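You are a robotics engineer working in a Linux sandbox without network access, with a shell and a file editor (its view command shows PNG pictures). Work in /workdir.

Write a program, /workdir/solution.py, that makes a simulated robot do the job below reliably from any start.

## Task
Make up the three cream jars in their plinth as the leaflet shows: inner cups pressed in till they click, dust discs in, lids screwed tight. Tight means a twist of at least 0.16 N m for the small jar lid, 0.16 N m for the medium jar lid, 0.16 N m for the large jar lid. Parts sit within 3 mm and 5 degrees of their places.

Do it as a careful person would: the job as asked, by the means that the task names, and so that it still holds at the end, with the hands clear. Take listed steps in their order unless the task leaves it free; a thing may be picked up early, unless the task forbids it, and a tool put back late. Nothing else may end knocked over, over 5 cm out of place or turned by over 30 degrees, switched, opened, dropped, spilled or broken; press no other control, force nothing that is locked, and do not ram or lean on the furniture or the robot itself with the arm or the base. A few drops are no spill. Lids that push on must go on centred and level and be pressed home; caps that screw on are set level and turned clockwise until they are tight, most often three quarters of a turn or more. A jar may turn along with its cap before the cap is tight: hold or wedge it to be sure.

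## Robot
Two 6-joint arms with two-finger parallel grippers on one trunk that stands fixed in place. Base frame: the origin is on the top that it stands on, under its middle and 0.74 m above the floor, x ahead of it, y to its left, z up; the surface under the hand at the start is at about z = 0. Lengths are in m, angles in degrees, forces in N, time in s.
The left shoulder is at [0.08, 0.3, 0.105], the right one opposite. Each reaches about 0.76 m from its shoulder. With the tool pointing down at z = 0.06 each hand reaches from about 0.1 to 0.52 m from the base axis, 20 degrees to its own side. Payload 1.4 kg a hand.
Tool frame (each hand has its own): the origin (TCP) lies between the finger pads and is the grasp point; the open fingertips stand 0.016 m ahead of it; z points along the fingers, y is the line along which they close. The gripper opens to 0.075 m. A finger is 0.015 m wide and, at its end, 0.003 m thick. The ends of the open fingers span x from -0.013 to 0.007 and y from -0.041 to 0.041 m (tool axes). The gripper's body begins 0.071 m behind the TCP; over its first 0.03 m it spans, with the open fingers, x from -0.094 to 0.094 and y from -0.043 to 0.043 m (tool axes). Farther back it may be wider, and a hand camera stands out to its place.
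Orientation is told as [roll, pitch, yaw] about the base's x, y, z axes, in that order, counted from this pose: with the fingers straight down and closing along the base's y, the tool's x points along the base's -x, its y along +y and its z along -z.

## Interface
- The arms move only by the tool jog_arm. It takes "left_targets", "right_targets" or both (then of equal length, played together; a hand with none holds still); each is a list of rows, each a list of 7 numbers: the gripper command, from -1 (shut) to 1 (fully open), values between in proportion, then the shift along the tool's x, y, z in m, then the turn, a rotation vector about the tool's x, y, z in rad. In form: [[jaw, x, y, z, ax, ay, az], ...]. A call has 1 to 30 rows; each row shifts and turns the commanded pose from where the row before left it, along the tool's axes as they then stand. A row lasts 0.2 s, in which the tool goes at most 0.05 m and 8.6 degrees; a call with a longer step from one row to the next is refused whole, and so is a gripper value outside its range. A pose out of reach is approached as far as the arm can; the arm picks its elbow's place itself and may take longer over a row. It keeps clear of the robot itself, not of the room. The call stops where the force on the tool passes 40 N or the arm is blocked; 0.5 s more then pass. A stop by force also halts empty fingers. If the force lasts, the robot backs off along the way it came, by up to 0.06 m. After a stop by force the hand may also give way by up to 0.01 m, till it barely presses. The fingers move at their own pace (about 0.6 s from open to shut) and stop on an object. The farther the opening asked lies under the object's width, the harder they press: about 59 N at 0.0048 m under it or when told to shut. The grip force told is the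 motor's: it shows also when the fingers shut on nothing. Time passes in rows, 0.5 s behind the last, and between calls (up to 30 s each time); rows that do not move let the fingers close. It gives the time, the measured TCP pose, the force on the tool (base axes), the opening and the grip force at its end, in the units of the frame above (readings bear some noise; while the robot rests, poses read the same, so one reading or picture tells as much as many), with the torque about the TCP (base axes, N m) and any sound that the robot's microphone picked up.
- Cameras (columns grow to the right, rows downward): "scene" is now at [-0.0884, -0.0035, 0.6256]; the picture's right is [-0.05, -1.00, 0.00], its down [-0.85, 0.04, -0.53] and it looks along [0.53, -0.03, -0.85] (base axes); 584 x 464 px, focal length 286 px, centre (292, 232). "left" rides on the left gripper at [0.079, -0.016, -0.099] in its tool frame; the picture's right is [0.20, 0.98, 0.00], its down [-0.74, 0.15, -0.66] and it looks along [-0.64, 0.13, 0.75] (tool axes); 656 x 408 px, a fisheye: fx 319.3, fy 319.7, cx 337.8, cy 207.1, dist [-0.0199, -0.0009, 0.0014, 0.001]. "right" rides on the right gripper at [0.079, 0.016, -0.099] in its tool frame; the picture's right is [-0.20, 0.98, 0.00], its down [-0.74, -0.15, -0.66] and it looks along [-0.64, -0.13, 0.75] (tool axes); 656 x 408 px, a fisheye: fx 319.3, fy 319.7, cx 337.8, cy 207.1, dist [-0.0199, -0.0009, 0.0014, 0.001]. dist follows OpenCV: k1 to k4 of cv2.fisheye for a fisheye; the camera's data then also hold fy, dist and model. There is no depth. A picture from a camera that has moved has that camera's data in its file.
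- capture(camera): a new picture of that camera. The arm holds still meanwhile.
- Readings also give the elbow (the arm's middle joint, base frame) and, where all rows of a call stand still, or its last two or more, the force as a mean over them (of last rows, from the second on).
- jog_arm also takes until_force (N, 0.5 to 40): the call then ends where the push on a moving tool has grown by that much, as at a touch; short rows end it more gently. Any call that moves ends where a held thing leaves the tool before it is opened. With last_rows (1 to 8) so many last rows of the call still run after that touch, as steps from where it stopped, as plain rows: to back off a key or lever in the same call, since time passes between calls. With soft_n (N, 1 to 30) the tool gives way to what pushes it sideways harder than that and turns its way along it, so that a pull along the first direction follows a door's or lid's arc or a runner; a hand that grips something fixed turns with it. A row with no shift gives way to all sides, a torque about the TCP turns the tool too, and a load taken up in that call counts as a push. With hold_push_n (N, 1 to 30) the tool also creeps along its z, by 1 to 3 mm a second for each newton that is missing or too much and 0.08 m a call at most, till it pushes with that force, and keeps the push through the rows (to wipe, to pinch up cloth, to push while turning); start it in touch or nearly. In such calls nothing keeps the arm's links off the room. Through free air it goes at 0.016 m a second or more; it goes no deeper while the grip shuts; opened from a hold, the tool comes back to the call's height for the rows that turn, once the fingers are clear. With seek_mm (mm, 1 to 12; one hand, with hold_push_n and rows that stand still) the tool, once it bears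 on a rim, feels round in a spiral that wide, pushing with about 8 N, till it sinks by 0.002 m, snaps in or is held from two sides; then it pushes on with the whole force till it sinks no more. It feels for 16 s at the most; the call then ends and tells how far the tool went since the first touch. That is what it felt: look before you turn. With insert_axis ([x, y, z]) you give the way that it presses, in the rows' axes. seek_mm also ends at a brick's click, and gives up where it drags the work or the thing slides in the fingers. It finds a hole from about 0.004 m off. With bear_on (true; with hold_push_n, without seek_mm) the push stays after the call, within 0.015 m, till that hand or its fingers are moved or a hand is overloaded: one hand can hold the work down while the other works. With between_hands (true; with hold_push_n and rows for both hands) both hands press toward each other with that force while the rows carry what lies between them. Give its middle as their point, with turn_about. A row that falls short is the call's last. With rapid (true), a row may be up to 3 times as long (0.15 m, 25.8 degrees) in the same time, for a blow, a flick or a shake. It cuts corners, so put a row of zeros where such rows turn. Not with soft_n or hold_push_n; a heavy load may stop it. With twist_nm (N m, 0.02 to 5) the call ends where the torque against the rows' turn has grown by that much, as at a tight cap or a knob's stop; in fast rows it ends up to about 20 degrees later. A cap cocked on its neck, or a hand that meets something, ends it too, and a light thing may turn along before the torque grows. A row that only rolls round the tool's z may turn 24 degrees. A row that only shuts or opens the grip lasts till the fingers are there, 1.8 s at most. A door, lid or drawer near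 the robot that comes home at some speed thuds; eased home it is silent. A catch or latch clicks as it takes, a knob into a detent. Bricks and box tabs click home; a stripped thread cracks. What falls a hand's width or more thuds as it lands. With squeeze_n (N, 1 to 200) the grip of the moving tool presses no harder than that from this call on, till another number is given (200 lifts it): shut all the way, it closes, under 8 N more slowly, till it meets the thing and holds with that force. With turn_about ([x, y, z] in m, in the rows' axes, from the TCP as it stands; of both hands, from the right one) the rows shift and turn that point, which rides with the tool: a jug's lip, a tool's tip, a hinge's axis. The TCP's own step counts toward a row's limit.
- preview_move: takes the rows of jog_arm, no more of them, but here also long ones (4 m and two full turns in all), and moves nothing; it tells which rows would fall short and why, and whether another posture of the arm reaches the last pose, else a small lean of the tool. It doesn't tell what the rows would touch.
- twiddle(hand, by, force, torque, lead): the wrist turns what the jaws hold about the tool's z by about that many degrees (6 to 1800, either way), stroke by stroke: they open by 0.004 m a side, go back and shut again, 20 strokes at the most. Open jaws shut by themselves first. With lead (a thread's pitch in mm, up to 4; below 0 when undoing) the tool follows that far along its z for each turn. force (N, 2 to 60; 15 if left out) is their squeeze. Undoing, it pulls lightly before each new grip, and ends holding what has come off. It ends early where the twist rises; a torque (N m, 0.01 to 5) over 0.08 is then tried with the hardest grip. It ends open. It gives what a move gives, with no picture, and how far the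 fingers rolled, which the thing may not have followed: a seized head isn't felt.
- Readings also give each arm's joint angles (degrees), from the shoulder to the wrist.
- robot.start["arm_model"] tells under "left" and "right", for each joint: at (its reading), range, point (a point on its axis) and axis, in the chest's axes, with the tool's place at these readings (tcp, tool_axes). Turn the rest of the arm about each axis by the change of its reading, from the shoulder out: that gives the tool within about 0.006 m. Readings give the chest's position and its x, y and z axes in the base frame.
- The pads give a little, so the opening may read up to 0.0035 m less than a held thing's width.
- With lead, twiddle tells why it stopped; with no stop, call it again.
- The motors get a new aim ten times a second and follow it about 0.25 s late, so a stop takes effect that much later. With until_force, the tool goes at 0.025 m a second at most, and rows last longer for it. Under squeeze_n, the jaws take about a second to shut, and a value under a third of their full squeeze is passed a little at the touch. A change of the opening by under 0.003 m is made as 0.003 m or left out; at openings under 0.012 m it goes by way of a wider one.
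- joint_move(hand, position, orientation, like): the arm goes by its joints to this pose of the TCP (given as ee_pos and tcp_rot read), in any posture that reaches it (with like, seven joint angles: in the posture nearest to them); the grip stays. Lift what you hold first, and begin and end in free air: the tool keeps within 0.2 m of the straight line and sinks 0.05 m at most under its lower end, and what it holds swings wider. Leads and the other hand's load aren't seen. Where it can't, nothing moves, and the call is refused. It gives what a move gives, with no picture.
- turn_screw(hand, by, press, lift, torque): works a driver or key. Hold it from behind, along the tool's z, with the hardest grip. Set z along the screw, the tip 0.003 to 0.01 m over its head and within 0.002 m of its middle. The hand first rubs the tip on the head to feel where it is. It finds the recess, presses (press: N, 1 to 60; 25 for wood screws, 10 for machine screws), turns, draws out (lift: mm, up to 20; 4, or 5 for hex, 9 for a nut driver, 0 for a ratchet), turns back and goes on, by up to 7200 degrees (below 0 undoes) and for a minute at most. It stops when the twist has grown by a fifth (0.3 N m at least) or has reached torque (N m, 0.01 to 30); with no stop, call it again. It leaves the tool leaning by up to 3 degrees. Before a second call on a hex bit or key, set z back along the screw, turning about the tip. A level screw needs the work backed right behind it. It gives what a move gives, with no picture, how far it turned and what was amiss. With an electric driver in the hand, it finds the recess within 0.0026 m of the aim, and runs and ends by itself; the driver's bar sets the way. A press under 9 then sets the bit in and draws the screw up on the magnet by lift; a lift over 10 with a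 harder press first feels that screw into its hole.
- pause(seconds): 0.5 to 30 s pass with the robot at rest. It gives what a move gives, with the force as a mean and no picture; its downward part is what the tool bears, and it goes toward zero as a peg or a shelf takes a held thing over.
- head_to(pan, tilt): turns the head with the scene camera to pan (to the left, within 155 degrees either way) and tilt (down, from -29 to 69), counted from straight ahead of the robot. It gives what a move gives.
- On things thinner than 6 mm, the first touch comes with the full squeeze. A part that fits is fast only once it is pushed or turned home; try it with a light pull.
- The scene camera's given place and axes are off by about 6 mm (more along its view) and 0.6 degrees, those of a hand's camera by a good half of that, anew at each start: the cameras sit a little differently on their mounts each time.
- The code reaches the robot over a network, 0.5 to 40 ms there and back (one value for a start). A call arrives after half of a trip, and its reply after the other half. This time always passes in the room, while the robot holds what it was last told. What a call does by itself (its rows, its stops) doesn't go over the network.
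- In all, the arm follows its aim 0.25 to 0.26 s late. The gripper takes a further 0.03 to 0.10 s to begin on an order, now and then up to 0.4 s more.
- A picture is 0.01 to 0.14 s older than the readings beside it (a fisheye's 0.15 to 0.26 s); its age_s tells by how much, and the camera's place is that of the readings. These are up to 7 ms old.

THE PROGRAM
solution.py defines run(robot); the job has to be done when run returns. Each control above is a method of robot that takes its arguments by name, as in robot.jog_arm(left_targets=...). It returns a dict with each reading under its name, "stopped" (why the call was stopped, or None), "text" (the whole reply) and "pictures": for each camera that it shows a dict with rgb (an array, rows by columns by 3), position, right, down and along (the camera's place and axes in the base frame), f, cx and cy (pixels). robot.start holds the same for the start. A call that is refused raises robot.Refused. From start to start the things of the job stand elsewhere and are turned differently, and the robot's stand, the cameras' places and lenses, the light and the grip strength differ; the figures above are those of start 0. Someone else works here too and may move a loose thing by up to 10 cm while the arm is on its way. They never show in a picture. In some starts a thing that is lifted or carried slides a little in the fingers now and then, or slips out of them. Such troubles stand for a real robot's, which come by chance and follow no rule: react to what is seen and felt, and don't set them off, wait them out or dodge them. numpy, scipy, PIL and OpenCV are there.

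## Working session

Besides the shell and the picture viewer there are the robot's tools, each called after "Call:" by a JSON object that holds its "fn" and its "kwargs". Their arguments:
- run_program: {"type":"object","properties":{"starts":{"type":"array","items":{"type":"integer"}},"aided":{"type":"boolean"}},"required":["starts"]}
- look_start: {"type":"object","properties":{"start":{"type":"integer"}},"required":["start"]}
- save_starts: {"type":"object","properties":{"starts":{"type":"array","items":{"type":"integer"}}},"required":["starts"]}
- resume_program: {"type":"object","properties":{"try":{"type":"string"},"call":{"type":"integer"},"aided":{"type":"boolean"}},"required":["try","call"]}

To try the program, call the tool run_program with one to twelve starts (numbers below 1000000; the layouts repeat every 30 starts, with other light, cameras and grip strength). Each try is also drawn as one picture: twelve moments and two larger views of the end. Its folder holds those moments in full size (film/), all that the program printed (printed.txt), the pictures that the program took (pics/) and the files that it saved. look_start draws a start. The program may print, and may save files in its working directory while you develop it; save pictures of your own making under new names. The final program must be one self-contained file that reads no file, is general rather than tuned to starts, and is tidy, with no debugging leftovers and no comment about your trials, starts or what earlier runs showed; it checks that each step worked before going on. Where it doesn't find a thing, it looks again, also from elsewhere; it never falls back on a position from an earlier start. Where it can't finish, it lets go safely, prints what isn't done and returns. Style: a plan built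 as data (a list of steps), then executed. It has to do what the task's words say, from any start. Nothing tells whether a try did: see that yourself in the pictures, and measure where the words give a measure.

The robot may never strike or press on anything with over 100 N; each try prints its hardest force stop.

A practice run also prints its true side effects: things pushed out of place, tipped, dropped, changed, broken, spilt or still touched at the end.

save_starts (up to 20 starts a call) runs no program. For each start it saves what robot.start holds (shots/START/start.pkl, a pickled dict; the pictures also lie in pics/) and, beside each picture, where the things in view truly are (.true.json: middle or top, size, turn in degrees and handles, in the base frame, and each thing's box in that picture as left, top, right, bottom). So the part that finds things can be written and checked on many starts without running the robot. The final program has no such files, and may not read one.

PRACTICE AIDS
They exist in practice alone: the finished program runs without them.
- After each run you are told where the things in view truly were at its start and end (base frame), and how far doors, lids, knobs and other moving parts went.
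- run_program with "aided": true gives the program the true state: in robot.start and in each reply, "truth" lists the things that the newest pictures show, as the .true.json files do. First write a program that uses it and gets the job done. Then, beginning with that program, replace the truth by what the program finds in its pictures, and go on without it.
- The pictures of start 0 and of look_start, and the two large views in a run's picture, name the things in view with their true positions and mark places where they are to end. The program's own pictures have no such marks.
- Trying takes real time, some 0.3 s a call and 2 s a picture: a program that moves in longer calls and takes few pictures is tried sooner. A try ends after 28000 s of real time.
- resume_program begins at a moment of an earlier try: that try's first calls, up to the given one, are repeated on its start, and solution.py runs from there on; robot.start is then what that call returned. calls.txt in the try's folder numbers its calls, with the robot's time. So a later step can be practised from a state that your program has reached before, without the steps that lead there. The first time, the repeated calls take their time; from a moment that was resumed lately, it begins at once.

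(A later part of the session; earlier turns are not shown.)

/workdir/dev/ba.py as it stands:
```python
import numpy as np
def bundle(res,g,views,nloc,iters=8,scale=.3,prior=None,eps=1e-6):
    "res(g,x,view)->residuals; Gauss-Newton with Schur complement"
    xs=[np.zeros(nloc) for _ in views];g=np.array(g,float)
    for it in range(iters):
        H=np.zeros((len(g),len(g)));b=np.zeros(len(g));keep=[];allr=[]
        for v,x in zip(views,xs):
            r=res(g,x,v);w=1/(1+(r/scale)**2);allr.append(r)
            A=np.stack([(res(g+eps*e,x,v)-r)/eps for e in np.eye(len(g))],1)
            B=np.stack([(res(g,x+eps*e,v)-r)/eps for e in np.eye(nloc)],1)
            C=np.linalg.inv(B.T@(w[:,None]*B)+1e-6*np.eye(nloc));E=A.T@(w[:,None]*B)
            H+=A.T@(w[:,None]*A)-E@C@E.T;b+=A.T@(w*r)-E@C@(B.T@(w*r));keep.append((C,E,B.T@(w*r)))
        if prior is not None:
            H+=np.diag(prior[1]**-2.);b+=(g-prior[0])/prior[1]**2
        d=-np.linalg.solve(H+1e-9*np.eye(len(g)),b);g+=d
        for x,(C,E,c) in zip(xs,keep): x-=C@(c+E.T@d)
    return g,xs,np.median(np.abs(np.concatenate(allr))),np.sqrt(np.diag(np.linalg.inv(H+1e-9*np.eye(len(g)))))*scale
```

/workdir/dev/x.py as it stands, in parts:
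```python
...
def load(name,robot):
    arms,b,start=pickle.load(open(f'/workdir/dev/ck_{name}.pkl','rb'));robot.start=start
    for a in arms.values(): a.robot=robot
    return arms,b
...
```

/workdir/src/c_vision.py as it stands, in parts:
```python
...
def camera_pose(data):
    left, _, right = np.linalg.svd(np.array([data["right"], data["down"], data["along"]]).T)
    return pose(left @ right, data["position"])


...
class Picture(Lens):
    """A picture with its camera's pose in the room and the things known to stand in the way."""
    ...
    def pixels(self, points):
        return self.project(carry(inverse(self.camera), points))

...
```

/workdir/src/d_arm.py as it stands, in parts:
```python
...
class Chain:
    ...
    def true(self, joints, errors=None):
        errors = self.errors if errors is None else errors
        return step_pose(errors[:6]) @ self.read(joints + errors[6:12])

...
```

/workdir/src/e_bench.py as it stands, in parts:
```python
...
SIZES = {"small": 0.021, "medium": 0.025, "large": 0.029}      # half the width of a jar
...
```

```bash
cd /workdir; cat src/d_arm.py
```

```text
from c_vision import *
# ---------------------------------------------------------------- the arm's chain and its errors

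JOINTS = [0, 1, 3, 4, 5, 6]
# Errors of an arm: its base (shift, turn), its joints' zeros, its camera's mount (shift, turn).
ERROR_MEAN = np.r_[0.003, 0, -0.003, 0, -0.9 * DEG, 0, np.zeros(12)]
ERROR_SPREAD = np.r_[0.012, 0.01, 0.005, np.array([0.5, 0.5, 1, 0.7, 0.7, 0.7, 2.5, 2, 2.5]) * DEG,
                     [0.004] * 3, [0.25 * DEG] * 3]
VIEW_SPREAD = np.r_[[0.0005] * 3, [0.13 * DEG] * 3]
MOST_VIEWS = 24


class Chain:
    """The arm's joints as the motors read them, and where the tool then truly is."""

    def __init__(self, start, side):
        model, chest = start["arm_model"][side], np.array(start["chest position"])
        self.home, self.limits = np.radians(model["at"])[JOINTS], np.radians(model["range"])[JOINTS]
        self.limits[2, 0] = 20 * DEG
        self.points, self.axes = np.array(model["point"])[JOINTS] + chest, unit(np.array(model["axis"])[JOINTS])
        left, _, right = np.linalg.svd(np.array(model["tool_axes"]).T)
        self.tool = pose(left @ right, model["tcp"] + chest)
        self.told_mount = inverse(self.read(self.home)) @ camera_pose(start["pictures"][side])
        self.errors = ERROR_MEAN.copy()
        self.views, self.finger_views = [], []

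    def links(self, joints):
        M, points, axes = np.eye(4), [], []
        for point, axis, turn in zip(self.points, self.axes, joints - self.home):
            points.append(carry(M, point))
            axes.append(M[:3, :3] @ axis)
            R = rot(axis * turn)
            M = M @ pose(R, point - R @ point)
        return M @ self.tool, np.array(points), np.array(axes)

    def read(self, joints):
        return self.links(joints)[0]

    def true(self, joints, errors=None):
        errors = self.errors if errors is None else errors
        return step_pose(errors[:6]) @ self.read(joints + errors[6:12])

    def mount(self, errors=None):
        return step_pose((self.errors if errors is None else errors)[12:]) @ self.told_mount

    def solve(self, goal, joints):
        """The joints that read as this pose, or None."""
        for _ in range(14):
            M, points, axes = self.links(joints)
            miss = np.r_[goal[:3, 3] - M[:3, 3], 0.2 * rotvec(goal[:3, :3] @ M[:3, :3].T)]
            if np.linalg.norm(miss) < 2e-5:
                return joints
            slope = np.vstack([np.cross(axes, M[:3, 3] - points).T, 0.2 * axes.T])
            step = np.linalg.solve(slope.T @ slope + 1e-6 * np.eye(6), slope.T @ miss)
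            joints = joints + step * min(1, 0.5 / np.abs(step).max())
        return None

    def reach(self, goal):
        """The joints that truly bring the tool to this pose, whatever their limits, or None."""
        out = goal[:3, 3] - self.points[0]
        azimuth = np.arctan2(out[1], out[0])
        yaw = np.arctan2(-goal[0, 1], goal[1, 1])
        guess = np.array([-azimuth, 25 * DEG, 77 * DEG, 78 * DEG, 90 * DEG, wrap(yaw - azimuth)])
        if abs(guess[5]) > 150 * DEG:
            return None
        joints = self.solve(inverse(step_pose(self.errors[:6])) @ goal, guess)
        return None if joints is None else joints - self.errors[6:12]

    def room(self, joints):
        """How far the joints are from their limits."""
        return -np.inf if joints is None else np.minimum(joints - self.limits[:, 0], self.limits[:, 1] - joints).min()

    def learn_fingers(self, seen, info):
        """Takes in a view of the fingers: the tool's pose as seen from the camera."""
        spread = np.linalg.inv(info + np.eye(6)) + np.diag(VIEW_SPREAD ** 2) / 4
        self.finger_views.append((inverse(seen), np.linalg.cholesky(np.linalg.inv(spread)).T))
        self.adjust()

    def learn_plinth(self, joints, seen, info, plinth):
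        """Takes in a view of the plinth: its pose as seen from the camera at these joints."""
        spread = np.linalg.inv(info + np.eye(6)) + np.diag(VIEW_SPREAD ** 2)
        self.views.append((joints, inverse(seen), np.linalg.cholesky(np.linalg.inv(spread)).T, plinth))
        if len(self.views) > MOST_VIEWS:
            apart = [min(np.linalg.norm(a[0] - b[0]) for b in self.views if b is not a) for a in self.views]
            self.views.pop(int(np.argmin(apart)))
        self.adjust()

    def adjust(self):
        def misfit(errors):
            mount = self.mount(errors)
            rows = [weight @ pose_step(back @ inverse(self.true(joints, errors) @ mount) @ plinth)
                    for joints, back, weight, plinth in self.views]
            rows += [weight @ pose_step(back @ inverse(mount)) for back, weight in self.finger_views]
            return np.concatenate(rows + [(errors - ERROR_MEAN) / ERROR_SPREAD])

        self.errors = least_squares(misfit, self.errors, x_scale=ERROR_SPREAD, loss="soft_l1", f_scale=2,
                                    max_nfev=6 if len(self.views) < 10 else 3).x


# ---------------------------------------------------------------- moving an arm

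OPEN = 0.075
PLAY = 0.13 * DEG           # backlash of the first joint, to either side
ROW_SHIFT, ROW_TURN = 0.035, 8 * DEG
JOINT_MARGIN = 1.5 * DEG


class Trouble(Exception):
    """A step did not go as it should."""


class Arm:
    """One arm. Its poses are the tool's true ones, in the room."""

    def __init__(self, robot, side):
        self.robot, self.side, self.sign = robot, side, 1 if side == "left" else -1
        self.chain = Chain(robot.start, side)
        self.base = self.chain.points[0] * (1, 1, 0)
        self.trim = np.eye(4)        # what the last look found amiss with the calibration here
        self.jaw, self.play, self.joints = OPEN, np.zeros(6), self.chain.home
        self.held, self.grip = None, None
        self.take(robot.start)

    def take(self, reply):
        roll, pitch, yaw = np.radians(reply[f"{self.side}_tcp_rot"])
        self.read = pose(rot(UP * yaw) @ rot(Y_AXIS * pitch) @ rot(X_AXIS * roll) @ TOOL_DOWN,
                         reply[f"{self.side}_ee_pos"])
        told = np.radians(reply[f"{self.side}_joint angles"])[JOINTS]
        joints = self.chain.solve(self.read, told)
        joints = told if joints is None else joints
        self.play[0] = np.clip(self.play[0] - (joints[0] - self.joints[0]), -PLAY, PLAY)
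        self.joints, self.reply = joints, reply
        self.opening = reply[f"{self.side}_gripper_width"]
        return reply

    @property
    def tool(self):
        return self.trim @ self.chain.true(self.joints + self.play)

    def joints_for(self, goal):
        return self.chain.reach(inverse(self.trim) @ goal)

    def reaches(self, goal, margin=JOINT_MARGIN):
        return self.chain.room(self.joints_for(goal)) > margin

    def leaned(self, goal):
        """The pose, leaning outward about the TCP as far as the arm needs to reach it, or None."""
        across = unit(np.cross(goal[:3, 3] - self.base, UP))
        for lean in np.arange(0, 40, 2) * DEG:
            other = pose(rot(across * lean) @ goal[:3, :3], goal[:3, 3])
            if self.reaches(other):
                return other
        return None

    def jog(self, steps, **options):
        """Plays steps of the tool in its own axes, and gives the last reply."""
        rows = [[2 * self.jaw / OPEN - 1, *map(float, step)] for step in steps]
        for first in range(0, len(rows), 30):
            reply = self.take(self.robot.jog_arm(**{f"{self.side}_targets": rows[first:first + 30]}, **options))
            if reply["stopped"]:
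                break
        return reply

    def follow(self, reads, pace=1.0, **options):
        """Goes through poses as the motors read them."""
        steps = []
        for A, B in zip([self.read, *reads], reads):
            step = pose_step(inverse(A) @ B)
            count = int(max(np.linalg.norm(step[:3]) / ROW_SHIFT, np.linalg.norm(step[3:]) / ROW_TURN) / pace) + 1
            marks = [between(A, B, k / count) for k in range(count + 1)]
            steps += [pose_step(inverse(a) @ b) for a, b in zip(marks, marks[1:])]
        return self.jog(steps, **options)

    def glide(self, goal, pace=1.0, **options):
        """Goes straight to a pose near by."""
        joints = self.joints_for(goal)
        if joints is None:
            return self.follow([self.read @ inverse(self.tool) @ goal], pace, **options)
        return self.follow([self.chain.read(joints - self.play)], pace, **options)

    def miss(self, goal, point=(0, 0, 0)):
        """By how much a point of the tool, and the tool's bearing, fall short of a goal."""
        tool = self.tool
        return carry(goal, point) - carry(tool, point), np.linalg.norm(rotvec(goal[:3, :3] @ tool[:3, :3].T))

    def settle(self, goal, within, point=(0, 0, 0), height=0.0015, tries=8):
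        """Creeps up on a pose against the joints' friction; tells whether it got there."""
        for attempt in range(tries + 1):
            shift, turn = self.miss(goal, point)
            if np.hypot(*shift[:2]) < within and abs(shift[2]) < height and turn < 0.9 * DEG:
                return True
            if attempt == tries or self.glide(goal)["stopped"]:
                return False

    def still(self, rows, **options):
        return self.jog(np.zeros((rows, 6)), **options)

    def spread(self, opening):
        self.jaw = float(np.clip(opening, 0, OPEN))
        self.still(2)

    def shut(self, squeeze):
        self.jaw = 0.0
        self.still(6, squeeze_n=squeeze)
```

```bash
cd /workdir; cat src/e_bench.py src/f_eyes.py; cat dev/x.py
```

```text
from d_arm import *
# ---------------------------------------------------------------- the parts and the bench

SIZES = {"small": 0.021, "medium": 0.025, "large": 0.029}      # half the width of a jar
HEIGHTS = {"jar": (0.038, 0.043, 0.046), "cup": (0.0345, 0.0395, 0.0425), "disc": (0.016,) * 3, "lid": (0.025,) * 3}
SHAPES = {"jar": jar_shape, "cup": cup_shape, "disc": disc_shape, "lid": lid_shape}
NAMES = {"jar": "outer jar", "cup": "inner cup", "disc": "dust disc", "lid": "jar lid"}


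class Part:
    """A part's frame lies in the middle of its bottom."""

    def __init__(self, kind, size):
        self.kind, self.size, self.name = kind, size, f"{list(SIZES)[size]} {NAMES[kind]}"
        self.half, self.height = list(SIZES.values())[size], HEIGHTS[kind][size]
        self.shape = SHAPES[kind](self.half, self.height)
        self.period = {"jar": 90 * DEG, "disc": 180 * DEG}.get(kind)
        self.width = {"jar": 2 * self.half, "cup": 2 * self.half - 0.01, "disc": 0.0025, "lid": 2 * self.half}[kind]
        self.tips = self.height - {"jar": 0.024, "cup": 0.008, "disc": 0.0068, "lid": 0.016}[kind]
        self.pose, self.home = None, False

    @property
    def middle(self):
        return carry(self.pose, self.shape.middle)


def solid(*solids):
    return Shape(list(solids), [np.zeros((0, 19))])


MAST = solid(Ring(0, 0.055, 0, 0.03), Ring(0, 0.035, 0, 0.6))
# The leaflet stands behind the board, and other people's things may lie beyond its far corners.
SURROUNDS = solid(Hull([(x, y, z) for x, z in ((0.16, -0.03), (0.27, 0.24), (0.4, 0.24), (0.4, -0.03))
                        for y in (-0.33, 0.33)]),
                  box((-0.03, 0.3), (0.375, 0.7), (-0.03, 0.06)), box((0.02, 0.3), (0.43, 0.7), (-0.03, 0.115)))


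@functools.cache
def hand_points(opening):
    """Points on the outside of the hand."""
    levels = np.r_[TIP:-0.015:-0.005, -0.02:-0.07:-0.008]
    sections = np.array([np.interp(-levels, -FINGER[:, 0], column) for column in FINGER.T]).T
    fingers = [(x, side * (opening / 2 + y), z) for z, (_, close, far, inner, outer) in zip(levels, sections)
               for x in np.linspace(close, far, 4) for y in (inner, outer) for side in (1, -1)]
    body = itertools.product(np.linspace(-0.094, 0.098, 9), np.linspace(-0.045, 0.045, 5), (-0.071, -0.12))
    wrist = [(-0.044 + 0.055 * np.cos(a), 0.055 * np.sin(a), z) for a in np.arange(8) * 45 * DEG for z in (-0.17, -0.22)]
    return np.array([*fingers, *body, *wrist])


class Bench:
    """What is known of where things are."""

    def __init__(self):
        self.plinth = self.board = None
        self.parts = {(kind, size): Part(kind, size) for kind in SHAPES for size in range(3)}

    def things(self, but=()):
        placed = [(part.shape, part.pose) for part in self.parts.values() if part.pose is not None and part not in but]
        return placed + [(PLINTH, self.plinth)]

    def off_board(self, points):
        """How far points lie outside the board's edge, along each of its axes."""
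        return np.abs(carry(inverse(self.board), points)[..., :2]) - BOARD_HALF

    def ground(self, points, margin=0.0):
        return np.where(self.off_board(points).max(-1) < margin, BOARD_TOP, 0.0)

    def clearance(self, points, but=()):
        """The least gap between these points and anything but the ground."""
        gaps = [0.05]
        for shape, place in [*self.things(but), (SURROUNDS, self.board @ pose(p=UP * PLINTH_TOP)), (MAST, np.eye(4))]:
            close = np.linalg.norm(points - carry(place, shape.middle), axis=1) < shape.extent + 0.03
            if close.any():
                gaps.append(shape.gap(carry(inverse(place), points[close])).min())
        return min(gaps)

    def headroom(self, points):
        return (points[:, 2] - self.ground(points, 0.002)).min()

    def seat(self, part):
        """Where a part is to end."""
        jar = self.parts["jar", part.size]
        if part is jar:
            return self.plinth @ pose(p=(*POCKETS[part.size][:2], -POCKET_DEPTH))
        rise = {"cup": 0.0015 - part.height, "disc": 0.0015 - 0.0062, "lid": -0.0085}[part.kind]
        return jar.pose @ pose(p=UP * (jar.height + rise))
from e_bench import *
# ---------------------------------------------------------------- looking with a hand camera

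TRAVEL_HEIGHT = 0.13


def snap(arm, bench):
    """Takes a picture with the hand camera, placed by the plinth where that is in view."""
    arm.take(arm.robot.pause(seconds=0.5))
    data = arm.robot.capture(camera=arm.side)["pictures"][arm.side]
    chain, joints, hand = arm.chain, arm.joints + arm.play, hand_shape(round(arm.opening, 3))

    def view():
        tool = arm.tool
        blockers = [(hand, tool)] + ([(arm.held.shape, tool @ arm.grip)] if arm.held else [])
        return tool @ chain.mount(), blockers

    picture = Picture(data, *view())
    others = bench.things(but=[arm.held])[:-1]
    if len(picture.edges(PLINTH, bench.plinth, others)[0]) > 60:
        rough = len(chain.views) < 3
        guesses = [bench.plinth @ pose(rot(UP * turn * DEG)) for turn in ((-7, -3.5, 0, 3.5, 7) if rough else (0,))]
        fit = picture.find(PLINTH, guesses, 0.04 if rough else 0.012, lambda guess: near(guess, 0.02, 0.1), others)
        if fit.support > 0.45 and fit.count > 45:
            fit = picture.fit(PLINTH, fit.pose, near(fit.pose, 0.02, 0.1), others, (2, 1.5))
            seen = inverse(picture.camera) @ fit.pose
            if all(np.linalg.norm(joints - old[0]) > 12 * DEG for old in chain.views):
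                chain.learn_plinth(joints, seen, fit.info, bench.plinth)
            camera = chain.true(joints) @ chain.mount()
            amiss = pose_step(inverse(bench.plinth) @ camera @ seen)
            amiss = np.linalg.solve(fit.info + np.diag((2 * VIEW_SPREAD) ** -2), fit.info @ amiss)
            arm.trim = bench.plinth @ inverse(step_pose(amiss)) @ inverse(bench.plinth)
            picture.camera, picture.blockers = view()
        picture.plinth = fit
    return picture


def study_fingers(arm, data):
    """Finds where the camera sits on the hand from its picture of the empty fingers."""
    picture = Picture(data, arm.chain.told_mount)
    guesses = [pose(p=UP * z) for z in (-0.006, -0.003, 0, 0.003, 0.006)]
    fit = picture.find(hand_shape(round(arm.opening, 4)), guesses, 0.01, lambda _: near(np.eye(4), 0.004, 0.25 * DEG))
    if fit.support > 0.6:
        arm.chain.learn_fingers(inverse(picture.camera) @ fit.pose, fit.info)
    return fit.support > 0.6


def resting(bench, part, guess, shift=0.01, turn=12 * DEG):
    """A prior: about this pose, with the part's lowest point on the ground."""
    about = near(guess, shift, turn)

    def prior(place):
        corners = carry(place, part.shape.corners)
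        return np.r_[about(place), (corners[:, 2] - bench.ground(corners, -0.003)).min() / 0.0015]
    return prior


# ---------------------------------------------------------------- getting about


def aloft(arm, goal):
    """The pose at travelling height over a goal."""
    return arm.leaned(shifted(goal, UP * max(0.0, TRAVEL_HEIGHT - goal[2, 3])))


def outline(arm, opening=None):
    """Points on the hand and on what it holds, in the tool's frame."""
    points = hand_points(round(arm.opening if opening is None else opening, 3))
    return points if arm.held is None else np.vstack([points, carry(arm.grip, arm.held.shape.corners)])


def travel(arm, bench, goal):
    """Rises, swings over everything and comes down on a pose."""
    here, points = arm.tool, outline(arm)
    ends = [aloft(arm, place) for place in (here, goal)]
    if ends[1] is None:
        raise Trouble("a place is out of reach")
    first, last = (arm.joints if end is None else arm.joints_for(end) for end in ends)
    tucked = [np.r_[end[0], 0, 100 * DEG, 70 * DEG, 90 * DEG, end[5]] for end in (first, last)]
    routes = []
    for marks in ([first, last], [first, tucked[0], last], [first, tucked[1], last], [first, *tucked, last]):
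        route = [a + (b - a) * share for a, b in zip(marks, marks[1:])
                 for share in np.linspace(0, 1, 2 + int(np.abs(b - a).max() / (7 * DEG)))[1:]]
        gap = min((bench.clearance(carry(arm.chain.true(joints), points), [arm.held]) for joints in route[:-1]), default=1)
        routes.append((-min(gap, 0.012), len(marks), route))
        if gap > 0.012:
            break
    route = [first, *min(routes, key=lambda entry: entry[:2])[2]]
    if ends[0] is not None and here[2, 3] < TRAVEL_HEIGHT - 0.03:
        arm.glide(ends[0])
    arm.trim = np.eye(4)
    if arm.follow([arm.chain.read(joints) for joints in route])["stopped"]:
        raise Trouble("the arm met something on its way")
    if np.abs(arm.joints - last).max() > 2 * DEG:
        arm.glide(ends[1])
    if goal[2, 3] < TRAVEL_HEIGHT - 0.002:
        arm.glide(goal)


def over(point, yaw, height):
    return pose(rot(UP * yaw) @ TOOL_DOWN, (point[0], point[1], height))


def park(arm, bench):
    out = arm.sign * 62 * DEG
    goal = arm.leaned(over(arm.base + 0.19 * heading(out), out, 0.15))
    if np.linalg.norm(arm.tool[:3, 3] - goal[:3, 3]) > 0.02:
        travel(arm, bench, goal)


def calibrate(arm, bench, count=8):
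    """Looks at the plinth from poses that differ as much as they can."""
    lens, choices = Lens(arm.robot.start["pictures"][arm.side]), []
    pockets = carry(bench.plinth, [(x, y, 0) for x, y, _ in POCKETS])
    toward = np.arctan2(*(pockets[1] - arm.base)[1::-1])
    for turn, radius, roll, lean in itertools.product((-25, 0, 25), (0.2, 0.28, 0.36, 0.43), range(-100, 101, 25), (0, 15)):
        azimuth = toward + turn * DEG
        goal = over(arm.base + radius * heading(azimuth), azimuth + roll * DEG, TRAVEL_HEIGHT + 0.005)
        goal = pose(rot(np.cross(heading(azimuth), UP) * lean * DEG) @ goal[:3, :3], goal[:3, 3])
        pixels = lens.project(carry(inverse(goal @ arm.chain.mount()), pockets))
        if lens.covers(pixels, 35).all() and pixels[:, 1].mean() < 170 and arm.reaches(goal, 4 * DEG):
            if bench.clearance(carry(goal, outline(arm))) > 0.03:
                choices.append((arm.joints_for(goal), goal))
    chosen = [min(choices, key=lambda choice: np.linalg.norm(choice[0] - arm.chain.home))]
    weights = np.array([2, 2, 2, 2, 2, 0.7])
    while len(chosen) < count:
        chosen.append(max(choices, key=lambda c: min(np.linalg.norm(weights * (c[0] - old[0])) for old in chosen)))
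    for _, goal in chosen[:1] + sorted(chosen[1:], key=lambda choice: choice[0][5]):
        if arm.leaned(goal) is not None:
            travel(arm, bench, goal)
            picture = snap(arm, bench)
            print('cal', arm.side, len(choices), getattr(picture, 'plinth', None) and round(picture.plinth.support, 2), (pose_step(inverse(bench.plinth) @ arm.trim @ bench.plinth) * 1000).round(1))
"experiment helpers"
import sys; sys.path.insert(0,'/workdir/src')
from f_eyes import *
np.set_printoptions(precision=1,suppress=True,linewidth=200)
S=np.r_[[1e3]*3,[1/DEG]*3]
def truth_bench(robot,truth=None):
    b=Bench();th={t['name']:t for t in truth or robot.start['truth']};c=th['jar plinth']['centre']
    b.plinth=pose(p=[c[0],c[1],PLINTH_TOP]);b.board=pose(p=[c[0]+BOARD_SHIFT,c[1],0])
    for p in b.parts.values():
        if p.name in th:
            t=th[p.name];p.pose=pose(rot(UP*t['yaw']*DEG),t['centre'])@pose(p=-UP*p.height/2);p.tilt=t['tilt']
    return b
def T(robot,*names):
    th={t['name']:t for t in robot.capture(camera='scene')['truth']}
    print('  truth',[(n,th[n]['centre'],th[n]['yaw'],th[n]['tilt'],th[n]['foot_top_z']) for n in names if n in th])
def brief(arm,tag=''):
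    r=arm.reply;s=arm.side
    extra=[l for l in r['text'].split('\n') if not l.startswith(('time','left_','right_','chest','head','left joints','right joints'))]
    print(tag,'t%.1f'%r['time'],'p',arm.tool[:3,3]*1e3,'F',r.get(s+'_mean force') or r[s+'_ft_force'],'M',r[s+'_moment'],'w',r[s+'_gripper_width'],r[s+'_finger_force'],r['stopped'] or '',extra or '')
N=[0]
def show(pic,items,name,k=2):
    im=cv2.resize(np.uint8(pic.rgb),None,fx=k,fy=k,interpolation=cv2.INTER_CUBIC)
    for shape,place in items:
        for p in pic.edges(shape,place,[i for i in items if i[0] is not shape])[1]: cv2.circle(im,tuple(np.int32(((p+.5)*k-.5)*8)),6,(0,255,255),-1,cv2.LINE_AA,3)
    N[0]+=1;cv2.imwrite(f'v{N[0]:02d}_{name}.png',im[...,::-1])
def see(arm,b,part,first=False):
    pic=snap(arm,b);gs=[part.pose]
    if first and part.kind=='disc': gs+=[part.pose@pose(rot(UP*90*DEG))]
    if first and part.tilt>2:
        gs=[pose(rot(heading(a*DEG)*part.tilt*DEG)@g[:3,:3],part.middle)@pose(p=-part.shape.middle) for a in range(0,360,45) for g in gs]
    f=pic.find(part.shape,gs,.012,lambda g:resting(b,part,g),b.things([part]))
    print('see',part.name,'%.2f'%f.support,pose_step(inverse(part.pose)@f.pose)*S);part.pose=f.pose
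    return pic
def grasp_at(part,yaw,pitch=0):
    return part.pose@pose(rot(UP*yaw),UP*part.tips)@pose(TOOL_DOWN@rot(Y_AXIS*pitch))@pose(p=-UP*TIP)
def yaws(part): return np.arange(0,2*np.pi-.01,part.period or 15*DEG)
def pick(arm,b,part,squeeze):
    wide=min(OPEN,part.width+.018)
    def best():
        c=[(y,p) for y in yaws(part) for p in (0,)]
        def cost(c):
            G=grasp_at(part,*c);q=arm.joints_for(G)
            if arm.chain.room(q)<3*DEG: return 1e9
            return -min(.01,b.clearance(carry(G,hand_points(round(wide,3))),[part]))*300+abs(q[5])
        return min(c,key=cost)
    arm.spread(OPEN);c=best();travel(arm,b,aloft(arm,grasp_at(part,*c)));see(arm,b,part,True)
    c=best();G=grasp_at(part,*c);travel(arm,b,arm.leaned(G@pose(p=-UP*(part.height-part.tips+.02))));see(arm,b,part)
    arm.spread(wide);G=grasp_at(part,*c);H=G@pose(p=-UP*(part.height-part.tips+.005));arm.glide(H);print('hover',arm.settle(H,.001),arm.miss(H)[0]*1e3)
    arm.glide(G,.3,until_force=10);brief(arm,'down');print('at',arm.settle(G,.0012,height=.0008),arm.miss(G)[0]*1e3)
    arm.shut(squeeze);brief(arm,'shut');arm.held,arm.grip=part,inverse(arm.tool)@part.pose;part.pose=None
    arm.glide(arm.leaned(shifted(arm.tool,UP*.04)),.5);brief(arm,'lift')
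    inhand(arm,b)
def inhand(arm,b,pic=None,tag='hand'):
    pic=pic or snap(arm,b);part=arm.held;pic.blockers=pic.blockers[:1];P=arm.tool@arm.grip
    f=pic.find(part.shape,[P],.004,lambda g:near(P,.002,4*DEG));g=inverse(arm.tool)@f.pose
    print('inhand %.2f %d'%(f.support,f.count),'chg',pose_step(inverse(arm.grip)@g)*S,'org',g[:3,3]*1e3,'axis',g[:3,2]/DEG,'sd',np.sqrt(np.diag(np.linalg.inv(f.info+np.eye(6))))*S);arm.grip=g
    show(pic,[(part.shape,f.pose)],tag+'_'+part.kind);return pic
def goal_for(arm,b,seat,yaw=None):
    part=arm.held
    def G(y): return seat@pose(rot(UP*y))@inverse(arm.grip)
    if yaw is None:
        def cost(y):
            q=arm.joints_for(shifted(G(y),UP*.03))
            return 1e9 if arm.chain.room(q)<2*DEG else abs(q[5])-300*min(.008,b.clearance(carry(G(y),hand_points(round(part.width+.01,3))),[b.parts[k,part.size] for k in SHAPES]))
        yaw=min(np.arange(0,6.28,90*DEG if part.kind=='jar' else 15*DEG),key=cost)
    return G(yaw),yaw
def setup(robot,b,sides):
    arms={s:Arm(robot,s) for s in('left','right')}
    for a in arms.values(): print('fingers',study_fingers(a,robot.start['pictures'][a.side]));park(a,b)
    for s in sides:
        a=arms[s];calibrate(a,b);E=a.chain.errors;print(E[:6]*S,E[6:12]/DEG,E[12:]*S)
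        if len(sides)>1: park(a,b)
    return arms
def bring(arm,b,depth,above=.02):
    part=arm.held;jar=b.parts['jar',part.size]
    G,yaw=goal_for(arm,b,b.seat(part));travel(arm,b,arm.leaned(shifted(G,UP*(depth+above))))
    pic=snap(arm,b);print('plinth',pic.plinth.support,pic.plinth.count,pose_step(inverse(b.plinth)@arm.trim@b.plinth)*S)
    if part is not jar:
        f=pic.find(jar.shape,[jar.pose],.003,lambda g:near(jar.pose,(.001,.001,.0003),(.3*DEG,.3*DEG,2*DEG)),b.things([jar]))
        print('jar %.2f %d'%(f.support,f.count),pose_step(inverse(jar.pose)@f.pose)*S);jar.pose=f.pose
    inhand(arm,b,pic,'hover')
    G,_=goal_for(arm,b,b.seat(part),yaw);H=shifted(G,UP*(depth+.003));arm.glide(H,.3)
    for i in range(8):
        print('   miss',arm.miss(H,arm.grip[:3,3])[0]*1e3,arm.miss(H)[1]/DEG)
        if arm.settle(H,.0005,arm.grip[:3,3],tries=0): break
        arm.glide(H)
    return G
def drop(arm,b,by=.008):
    part=arm.held;part.pose=arm.tool@arm.grip;arm.held=None;arm.spread(part.width+by);arm.still(3);brief(arm,'open')
def rise(arm,h=.04):
    G=arm.leaned(shifted(arm.tool,UP*h));arm.glide(G,.5);arm.settle(G,.003,height=.003)
import pickle
class Counted:
    def __init__(s,robot,most=400): s.most=most;s._r=robot;s.n=0;s.start=robot.start;s.Refused=robot.Refused
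    def __getattr__(s,k):
        f=getattr(s._r,k)
        def g(*a,**kw):
            s.n+=1
            if s.n>s.most: raise SystemExit('too many calls')
            return f(*a,**kw)
        return g
def save(name,robot,arms,b):
    for a in arms.values(): a.robot=None
    pickle.dump((arms,b,robot.start),open(f'/workdir/dev/ck_{name}.pkl','wb'));print('CHECKPOINT',name,robot.n)
    for a in arms.values(): a.robot=robot
def load(name,robot):
    arms,b,start=pickle.load(open(f'/workdir/dev/ck_{name}.pkl','rb'));robot.start=start
    for a in arms.values(): a.robot=robot
    return arms,b
def TT(robot,*names):
    th={t['name']:t for t in robot.capture(camera='scene')['truth']}
    return ' | '.join('%s y%d t%d %s'%(np.int32(np.round(np.array(th[n]['centre'])*1e3)),th[n]['yaw'],th[n]['tilt'],np.int32(np.round(np.array(th[n]['foot_top_z'])*1e3))) for n in names if n in th)
```

View /workdir/start0/pics/000_scene.png

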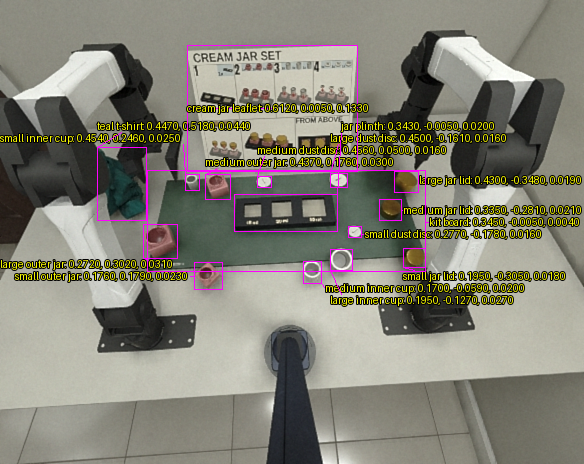

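```bash
cd /workdir; python3 -c "
import json
d=json.load(open('shots/0/pics/000_scene.true.json'))
print(d.keys())
for t in d['things']: print(t)
"; ls runs; ls runs/005_start0 runs/005_start0/pics | head -40; cat solution.py | head -30
```

```text
dict_keys(['time_s', 'things'])
{'name': 'small outer jar', 'centre': [0.176, 0.179, 0.023], 'size': [0.042, 0.042, 0.038], 'yaw': 132.0, 'tilt': 9, 'foot_top_z': [0.0, 0.046], 'box': [194, 262, 222, 289]}
{'name': 'small dust disc', 'centre': [0.277, -0.178, 0.016], 'size': [0.032, 0.032, 0.016], 'yaw': -53.0, 'tilt': 0, 'foot_top_z': [0.008, 0.024], 'box': [348, 226, 361, 237]}
{'name': 'medium outer jar', 'centre': [0.437, 0.176, 0.03], 'size': [0.05, 0.05, 0.043], 'yaw': -159.0, 'tilt': 0, 'foot_top_z': [0.008, 0.051], 'box': [205, 174, 230, 199]}
{'name': 'medium dust disc', 'centre': [0.456, 0.05, 0.016], 'size': [0.04, 0.04, 0.016], 'yaw': -158.0, 'tilt': 0, 'foot_top_z': [0.008, 0.024], 'box': [257, 176, 271, 187]}
{'name': 'large outer jar', 'centre': [0.272, 0.302, 0.031], 'size': [0.058, 0.058, 0.046], 'yaw': -157.0, 'tilt': 0, 'foot_top_z': [0.008, 0.054], 'box': [143, 224, 177, 258]}
{'name': 'large dust disc', 'centre': [0.45, -0.161, 0.016], 'size': [0.048, 0.048, 0.016], 'yaw': -65.0, 'tilt': 0, 'foot_top_z': [0.008, 0.024], 'box': [330, 173, 347, 187]}
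{'name': 'small inner cup', 'centre': [0.454, 0.246, 0.025], 'size': [0.032, 0.032, 0.034], 'yaw': 109.0, 'tilt': 0, 'foot_top_z': [0.008, 0.043], 'box': [185, 174, 199, 190]}
{'name': 'small jar lid', 'centre': [0.195, -0.305, 0.018], 'size': [0.042, 0.042, 0.025], 'yaw': -171.0, 'tilt': 17, 'foot_top_z': [-0.001, 0.037], 'box': [403, 248, 425, 267]}
{'name': 'medium inner cup', 'centre': [0.17, -0.059, 0.02], 'size': [0.04, 0.04, 0.04], 'yaw': -12.0, 'tilt': 0, 'foot_top_z': [0.0, 0.04], 'box': [303, 261, 321, 283]}
{'name': 'medium jar lid', 'centre': [0.335, -0.281, 0.021], 'size': [0.05, 0.05, 0.025], 'yaw': -90.0, 'tilt': 0, 'foot_top_z': [0.008, 0.033], 'box': [379, 199, 401, 220]}
{'name': 'large inner cup', 'centre': [0.195, -0.127, 0.027], 'size': [0.048, 0.048, 0.042], 'yaw': 0.0, 'tilt': 21, 'foot_top_z': [-0.002, 0.055], 'box': [330, 249, 352, 270]}
{'name': 'large jar lid', 'centre': [0.43, -0.348, 0.019], 'size': [0.058, 0.058, 0.025], 'yaw': 0.0, 'tilt': 14, 'foot_top_z': [0.0, 0.038], 'box': [394, 171, 418, 192]}
{'name': 'teal t-shirt', 'centre': [0.447, 0.518, 0.044], 'corners': [[0.357, 0.589, 0.003], [0.382, 0.37, 0.007], [0.532, 0.417, 0.002], [0.51, 0.593, 0.061]], 'top_z': 0.144, 'own_corners': [[0.353, 0.509, 0.004], [0.457, 0.537, 0.002], [0.366, 0.389, 0.012], [0.378, 0.577, 0.001]], 'lies_open': 0.12, 'neck': [0.557, 0.485, 0.004], 'box': [97, 147, 146, 220]}
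{'name': 'jar plinth', 'centre': [0.343, -0.005, 0.02], 'size': [0.256, 0.088, 0.024], 'yaw': -90.0, 'tilt': 0, 'foot_top_z': [0.008, 0.032], 'box': [234, 194, 337, 231]}
{'name': 'kit board', 'centre': [0.345, -0.005, 0.004], 'size': [0.67, 0.28, 0.008], 'yaw': -90.0, 'tilt': 0, 'foot_top_z': [0.0, 0.008], 'box': [147, 170, 425, 271]}
{'name': 'cream jar leaflet', 'centre': [0.612, 0.005, 0.133], 'size': [0.42, 0.193, 0.265], 'yaw': -90.0, 'tilt': 0, 'foot_top_z': [0.0, 0.265], 'box': [187, 45, 357, 171]}
002_start1
004_start0
005_start0
005_start1
005_start4
005_start8
006_start11
006_start22
006_start23
007_start3
008_start9
009_start9
010_start9
runs/005_start0:
calls.txt
film
film.png
log.pkl
pics
printed.txt
solution.py

runs/005_start0/pics:
000_left.json
000_left.png
000_right.json
000_right.png
000_scene.json
000_scene.png
004_scene.json
004_scene.png
008_left.json
008_left.png
011_left.json
011_left.png
015_left.json
015_left.png
018_left.json
018_left.png
021_left.json
021_left.png
025_left.json
025_left.png
028_left.json
028_left.png
032_left.json
032_left.png
035_left.json
035_left.png
039_left.json
039_left.png
042_left.json
042_left.png
import sys; sys.path.insert(0,'/workdir/dev')
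from x import *
def run(robot):
    robot=Counted(robot,150)
    arms,b=load('lid1',robot);a=arms['right']
    jar,cup,disc,lid=[b.parts[k,1] for k in SHAPES]
    axis=jar.pose[:3,3];total=0
    def spun(M,t): return pose(p=axis)@pose(rot(UP*t))@pose(p=-axis)@M
    def yaw(): return np.arctan2(-a.tool[0,1],a.tool[1,1])
    for stroke in range(4):
        print('stroke',a.joints/DEG)
        for i in range(8):
            if a.joints[5]>80*DEG: break
            t0=a.tool;rs=[a.chain.read(a.joints_for(spun(t0,-k*5*DEG))) for k in range(1,7)];y=yaw()
            a.follow(rs,hold_push_n=8,twist_nm=.3);total+=wrap(y-yaw())
            print('  %.0f q6 %.0f'%(total/DEG,a.joints[5]/DEG),(a.tool[:3,3]-axis)*1e3,a.reply['right_ft_force'],a.reply['right_moment'],a.reply['stopped'] or '',TT(robot,lid.name,jar.name,'jar plinth'))
            if a.reply['stopped']: break
        if a.reply['stopped']: break
        z=a.tool[2,3];a.spread(.064);a.still(2);brief(a,'open');H=over(axis,yaw(),z);a.settle(H,.001);brief(a,'centred')
        a.follow([a.chain.read(a.joints_for(spun(H,k*7*DEG))) for k in range(1,26)]);brief(a,'back');a.settle(spun(H,175*DEG),.0008);a.shut(35);brief(a,'regrip')
    save('lid2',robot,arms,b)
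    for i in range(3): a.still(4);brief(a,'hold')
    a.spread(.07);a.still(3);rise(a);show(snap(a,b),[],'lidhome');print(TT(robot,lid.name,jar.name,'jar plinth'))
```

```bash
cd /workdir; cat > dev/s0.py <<'E'
import json,numpy as np,pickle,sys
sys.path.insert(0,'src')
np.set_printoptions(precision=3,suppress=True,linewidth=200)
L=[];P=[];O=[]
for s in range(30):
    th={t['name']:t for t in json.load(open(f'shots/{s}/pics/000_scene.true.json'))['things']}
    c=np.array(th['jar plinth']['centre']);l=th['cream jar leaflet']
    L.append([*(np.array(l['centre'])-c)[:2],l['yaw'],*c[:2]])
    for n,t in th.items():
        if n.split()[0] in('small','medium','large'): P.append([*(np.array(t['centre'])-c)[:2],*t['centre'][:2]])
        elif n not in('jar plinth','kit board','cream jar leaflet'): O.append((s,n,np.round(np.array(t['centre'])-c,2)[:2].tolist(),t.get('top_z') or t.get('foot_top_z')))
L=np.array(L);P=np.array(P);print(L.min(0),L.max(0));print(P.min(0),P.max(0),len(P));print(P[P[:,0]>.13]);print(O[:40])
st=pickle.load(open('shots/0/start.pkl','rb'));print(st['arm_model']['left']['range'])
lg=pickle.load(open('runs/005_start0/log.pkl','rb'));print(type(lg),len(lg));e=lg[0];print(type(e),[type(k) for k in e] if not isinstance(e,dict) else e.keys())
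E
python3 dev/s0.py | cut -c1-1500; head -30 runs/005_start0/solution.py | cut -c1-200
```

```text
[  0.256  -0.042 -92.      0.293  -0.105] [  0.277   0.107 -87.      0.343   0.145]
[-0.31  -0.423 -0.017 -0.478] [0.187 0.394 0.53  0.459] 360
[[ 0.178 -0.362  0.521 -0.367]
 [ 0.164 -0.298  0.507 -0.403]
 [ 0.14  -0.288  0.483 -0.243]
 [ 0.179 -0.326  0.522 -0.281]
 [ 0.187 -0.301  0.53  -0.256]
 [ 0.174 -0.355  0.517 -0.31 ]
 [ 0.154 -0.339  0.497 -0.394]
 [ 0.156 -0.289  0.499 -0.344]
 [ 0.187 -0.292  0.48  -0.347]
 [ 0.181 -0.318  0.524 -0.373]
 [ 0.183 -0.278  0.526 -0.233]]
[(0, 'teal t-shirt', [0.1, 0.52], 0.144), (1, 'teal t-shirt', [0.1, 0.52], 0.144), (2, 'teal t-shirt', [0.1, 0.52], 0.144), (3, 'teal t-shirt', [0.1, 0.52], 0.144), (4, 'teal t-shirt', [0.1, 0.52], 0.144), (5, 'teal t-shirt', [0.1, 0.52], 0.144), (6, 'teal t-shirt', [0.1, 0.52], 0.144), (7, 'teal t-shirt', [0.1, 0.52], 0.144), (8, 'teal t-shirt', [0.1, 0.52], 0.144), (9, 'teal t-shirt', [0.1, 0.52], 0.144), (10, 'teal t-shirt', [0.1, 0.52], 0.144), (11, 'teal t-shirt', [0.1, 0.52], 0.144), (12, 'teal t-shirt', [0.1, 0.52], 0.144), (13, 'teal t-shirt', [0.1, 0.52], 0.144), (14, 'teal t-shirt', [0.1, 0.52], 0.144), (15, 'teal t-shirt', [0.1, 0.52], 0.144), (16, 'teal t-shirt', [0.1, 0.52], 0.144), (17, 'teal t-shirt', [0.1, 0.52], 0.144), (18, 'teal t-shirt', [0.1, 0.52], 0.144), (19, 'teal t-shirt', [0.1, 0.52], 0.144), (20, 'teal t-shirt', [0.1, 0.52], 0.144), (21, 'teal t-shirt', [0.1, 0.52], 0.144), (22, 'teal t-shirt', [0.1, 0.52], 0.144), (23, 'teal t-shirt', [0.1, 0.52], 0.144), (24, 'teal t-shirt', [0.1, 0.52], 0.144), (25, 'teal t-shirt', [0.1, 0.52], 0.144), (26, 'teal t-shirt', [0.1, 0.52], 0.144), (27, 'teal t-shirt', [0.1, 0.52], 0.144), (28, 'teal t-shirt', [0.1, 0.52], 0.144), (29, 'teal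 t-shirt', [0.1, 0.52], 0.144)]
[[-148.0, 173.0], [-88.0, 118.0], [0.0, 0.0], [2.0, 175.0], [-88.0, 88.0], [2.0, 178.0], [-118.0, 118.0]]
<class 'dict'> 3
import sys; sys.path.insert(0,'/workdir/dev')
from lib0 import *
def run(robot):
    th={t['name']:t for t in robot.start['truth']}
    pl=np.array(th['jar plinth']['centre'])
    arms=[Arm(robot,'left'),Arm(robot,'right')]
    rng=np.random.default_rng(int(pl[1]*1000)+500)
    def park(a):
        sg=1 if a.side=='left' else -1
        a.goq(a.solve(pose_at([.06+.17*.5,sg*(.3+.17*.866),.16],sg*60,8)))
    for a in arms: park(a)
    sc=robot.capture(camera='scene')
    for a in arms:
        pic=robot.start['pictures'][a.side];b=a.k.pt[0];sg=1 if a.side=='left' else -1
        qs=[]
        while len(qs)<26:
            r=rng.uniform(.16,.47);az=np.radians(rng.uniform(-75,10))*sg;z=rng.uniform(.09,.17)
            p=np.array([b[0]+r*np.cos(az),b[1]+r*np.sin(az),z])
            if p[0]>.42: continue
            G=pose_at(p,rng.uniform(-180,180)); lean=rng.uniform(-5,20)
            G[:3,:3]=rot(np.radians(lean)*np.array([np.sin(az),-np.cos(az),0]))@rot(rng.normal(0,.06,3))@G[:3,:3]
            X=app(inv(G@a.mount),pl+np.array([[.04,.1,0],[.04,-.1,0],[-.04,.1,0],[-.04,-.1,0]]))
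            u=proj(pic,X)
            if not((u[:,0]>50).all() and (u[:,0]<620).all() and (u[:,1]>0).all() and (u[:,1]<260).all() and u[:,1].mean()<170):continue
            q=a.solve(G)
            if q is not None: qs.append(q)
        qs.sort(key=lambda q:q[5])
        for q in qs:
            a.goq(q);a.shot('cal')
        park(a)Traceback (most recent call last):
  File "/workdir/dev/s0.py", line 14, in <module>
    lg=pickle.load(open('runs/005_start0/log.pkl','rb'));print(type(lg),len(lg));e=lg[0];print(type(e),[type(k) for k in e] if not isinstance(e,dict) else e.keys())
                                                                                   ~~^^^
KeyError: 0
```

```bash
cd /workdir; cat > dev/s0.py <<'E'
import json,numpy as np,pickle,sys
lg=pickle.load(open('runs/005_start0/log.pkl','rb'))
for k,v in lg.items():
    print(k,type(v),len(v), list(v.keys())[:8] if isinstance(v,dict) else (list(v[0].keys()) if isinstance(v[0],dict) else [type(x) for x in v[0]]))
E
python3 dev/s0.py | cut -c1-600; grep -n "def shot" -A8 dev/lib0.py | cut -c1-250; sed -n 1,14p dev/g2.py | cut -c1-220
```

```text
start <class 'dict'> 25 ['stopped', 'text', 'time', 'left_ee_pos', 'left_tcp_rot', 'left_ft_force', 'left_moment', 'left_gripper_width']
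log <class 'list'> 52 ['side', 'tag', 'pic', 'q', 'pose', 'w', 'F', 'truth']
scene <class 'dict'> 5 ['stopped', 'text', 'taken', 'truth', 'pictures']
47:    def shot(s,tag=''):
48-        s.r=s.robot.pause(seconds=.5)
49-        c=s.robot.capture(camera=s.side)
50-        e=dict(side=s.side,tag=tag,pic=c['pictures'][s.side],q=s.q(),pose=s.pose(),w=s.r[s.side+'_gripper_width'],F=s.r[s.side+'_ft_force'],truth=c.get('truth'))
51-        s.log.append(e);return e
52-def pose_at(p,yaw,lean=0,side=0):
53-    return T(rot([0,0,np.radians(yaw)])@Rof([side,-lean,0]),p)
import sys,pickle;sys.path.insert(0,'/workdir/src')
from d_arm import *
from ba import bundle
np.set_printoptions(precision=1,suppress=True,linewidth=200)
def hand_shape(opening,sections):
    solids,edges=[],[]
    for side,levels in zip((1,-1),sections):
        rings=np.array([[(x,side*(opening/2+y),z) for x,y in ((near,inner),(near,outer),(far,outer),(far,inner))] for z,near,far,inner,outer in levels])
        for upper,lower in zip(rings,rings[1:]):
            middle=np.vstack([upper,lower]).mean(0)
            faces=[unit(np.cross(upper[k]-upper[k-1]+lower[k]-lower[k-1],upper[k]-lower[k]+upper[k-1]-lower[k-1])) for k in range(4)]
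            faces=[f*np.sign(f@(upper[k]-middle)) for k,f in enumerate(faces)]
            solids.append(Hull(np.vstack([upper,lower])))
            edges+=[line(upper[k],lower[k],faces[k],faces[(k+1)%4],DARK,count=12) for k in (0,1,3)]
```

```bash
cd /workdir; cat > dev/s1.py <<'E'
import sys,json,pickle;sys.path.insert(0,'/workdir/src');sys.path.insert(0,'/workdir/dev')
from f_eyes import *
np.set_printoptions(precision=2,suppress=True,linewidth=200)
G=np.mgrid[0.62:-0.1:-0.002,0.6:-0.6:-0.002]
PT=np.dstack([*G,np.full(G[0].shape,.02)])
out=[];C={}
for s in range(30):
    st=pickle.load(open(f'shots/{s}/start.pkl','rb'));d=st['pictures']['scene'];pic=Picture(d,camera_pose(d))
    th={t['name']:t for t in json.load(open(f'shots/{s}/pics/000_scene.true.json'))['things']}
    m=cv2.remap(pic.rgb,np.float32(pic.pixels(PT)),None,cv2.INTER_LINEAR)
    L=np.log(cv2.GaussianBlur(m,(0,0),1)+12)
    ch=np.dstack([L.mean(2),L[...,0]-L[...,1],L[...,1]-L[...,2]])
    k=cv2.getStructuringElement(cv2.MORPH_RECT,(45,45))
    hat=cv2.morphologyEx(ch,cv2.MORPH_TOPHAT,k)
    for n,t in th.items():
        if n.split()[0] in SIZES:
            u=np.int32(pic.pixels(np.array(t['centre'])).round());p=pic.rgb[u[1]-3:u[1]+4,u[0]-3:u[0]+4].reshape(-1,3);l=np.median(np.log(p+12),0)
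            C.setdefault(n.split()[-1],[]).append([l.mean(),l[0]-l[1],l[1]-l[2]])
    if s in(19,22): out.append(np.hstack([np.uint8(m),np.uint8((hat*[600,600,400]).clip(0,255))]))
for k,v in C.items(): print(k,len(v),np.percentile(v,[2,10,50,90,98],axis=0).T.round(2).tolist())
cv2.imwrite('/tmp/m.png',np.vstack(out)[...,::-1])
E
python3 dev/s1.py | cut -c1-300
```

```text
jar 90 [[4.13, 4.28, 4.68, 4.86, 5.14], [0.1, 0.28, 0.37, 0.49, 0.55], [-0.06, -0.02, 0.05, 0.1, 0.12]]
disc 90 [[4.83, 5.09, 5.32, 5.43, 5.44], [-0.03, -0.02, 0.02, 0.09, 0.11], [-0.01, 0.01, 0.06, 0.11, 0.14]]
cup 90 [[4.34, 4.62, 4.83, 5.03, 5.13], [-0.07, -0.03, 0.03, 0.1, 0.12], [-0.01, 0.01, 0.08, 0.14, 0.16]]
lid 90 [[3.79, 4.18, 4.38, 4.69, 5.05], [0.03, 0.14, 0.22, 0.29, 0.32], [0.06, 0.35, 0.76, 0.84, 0.89]]
```

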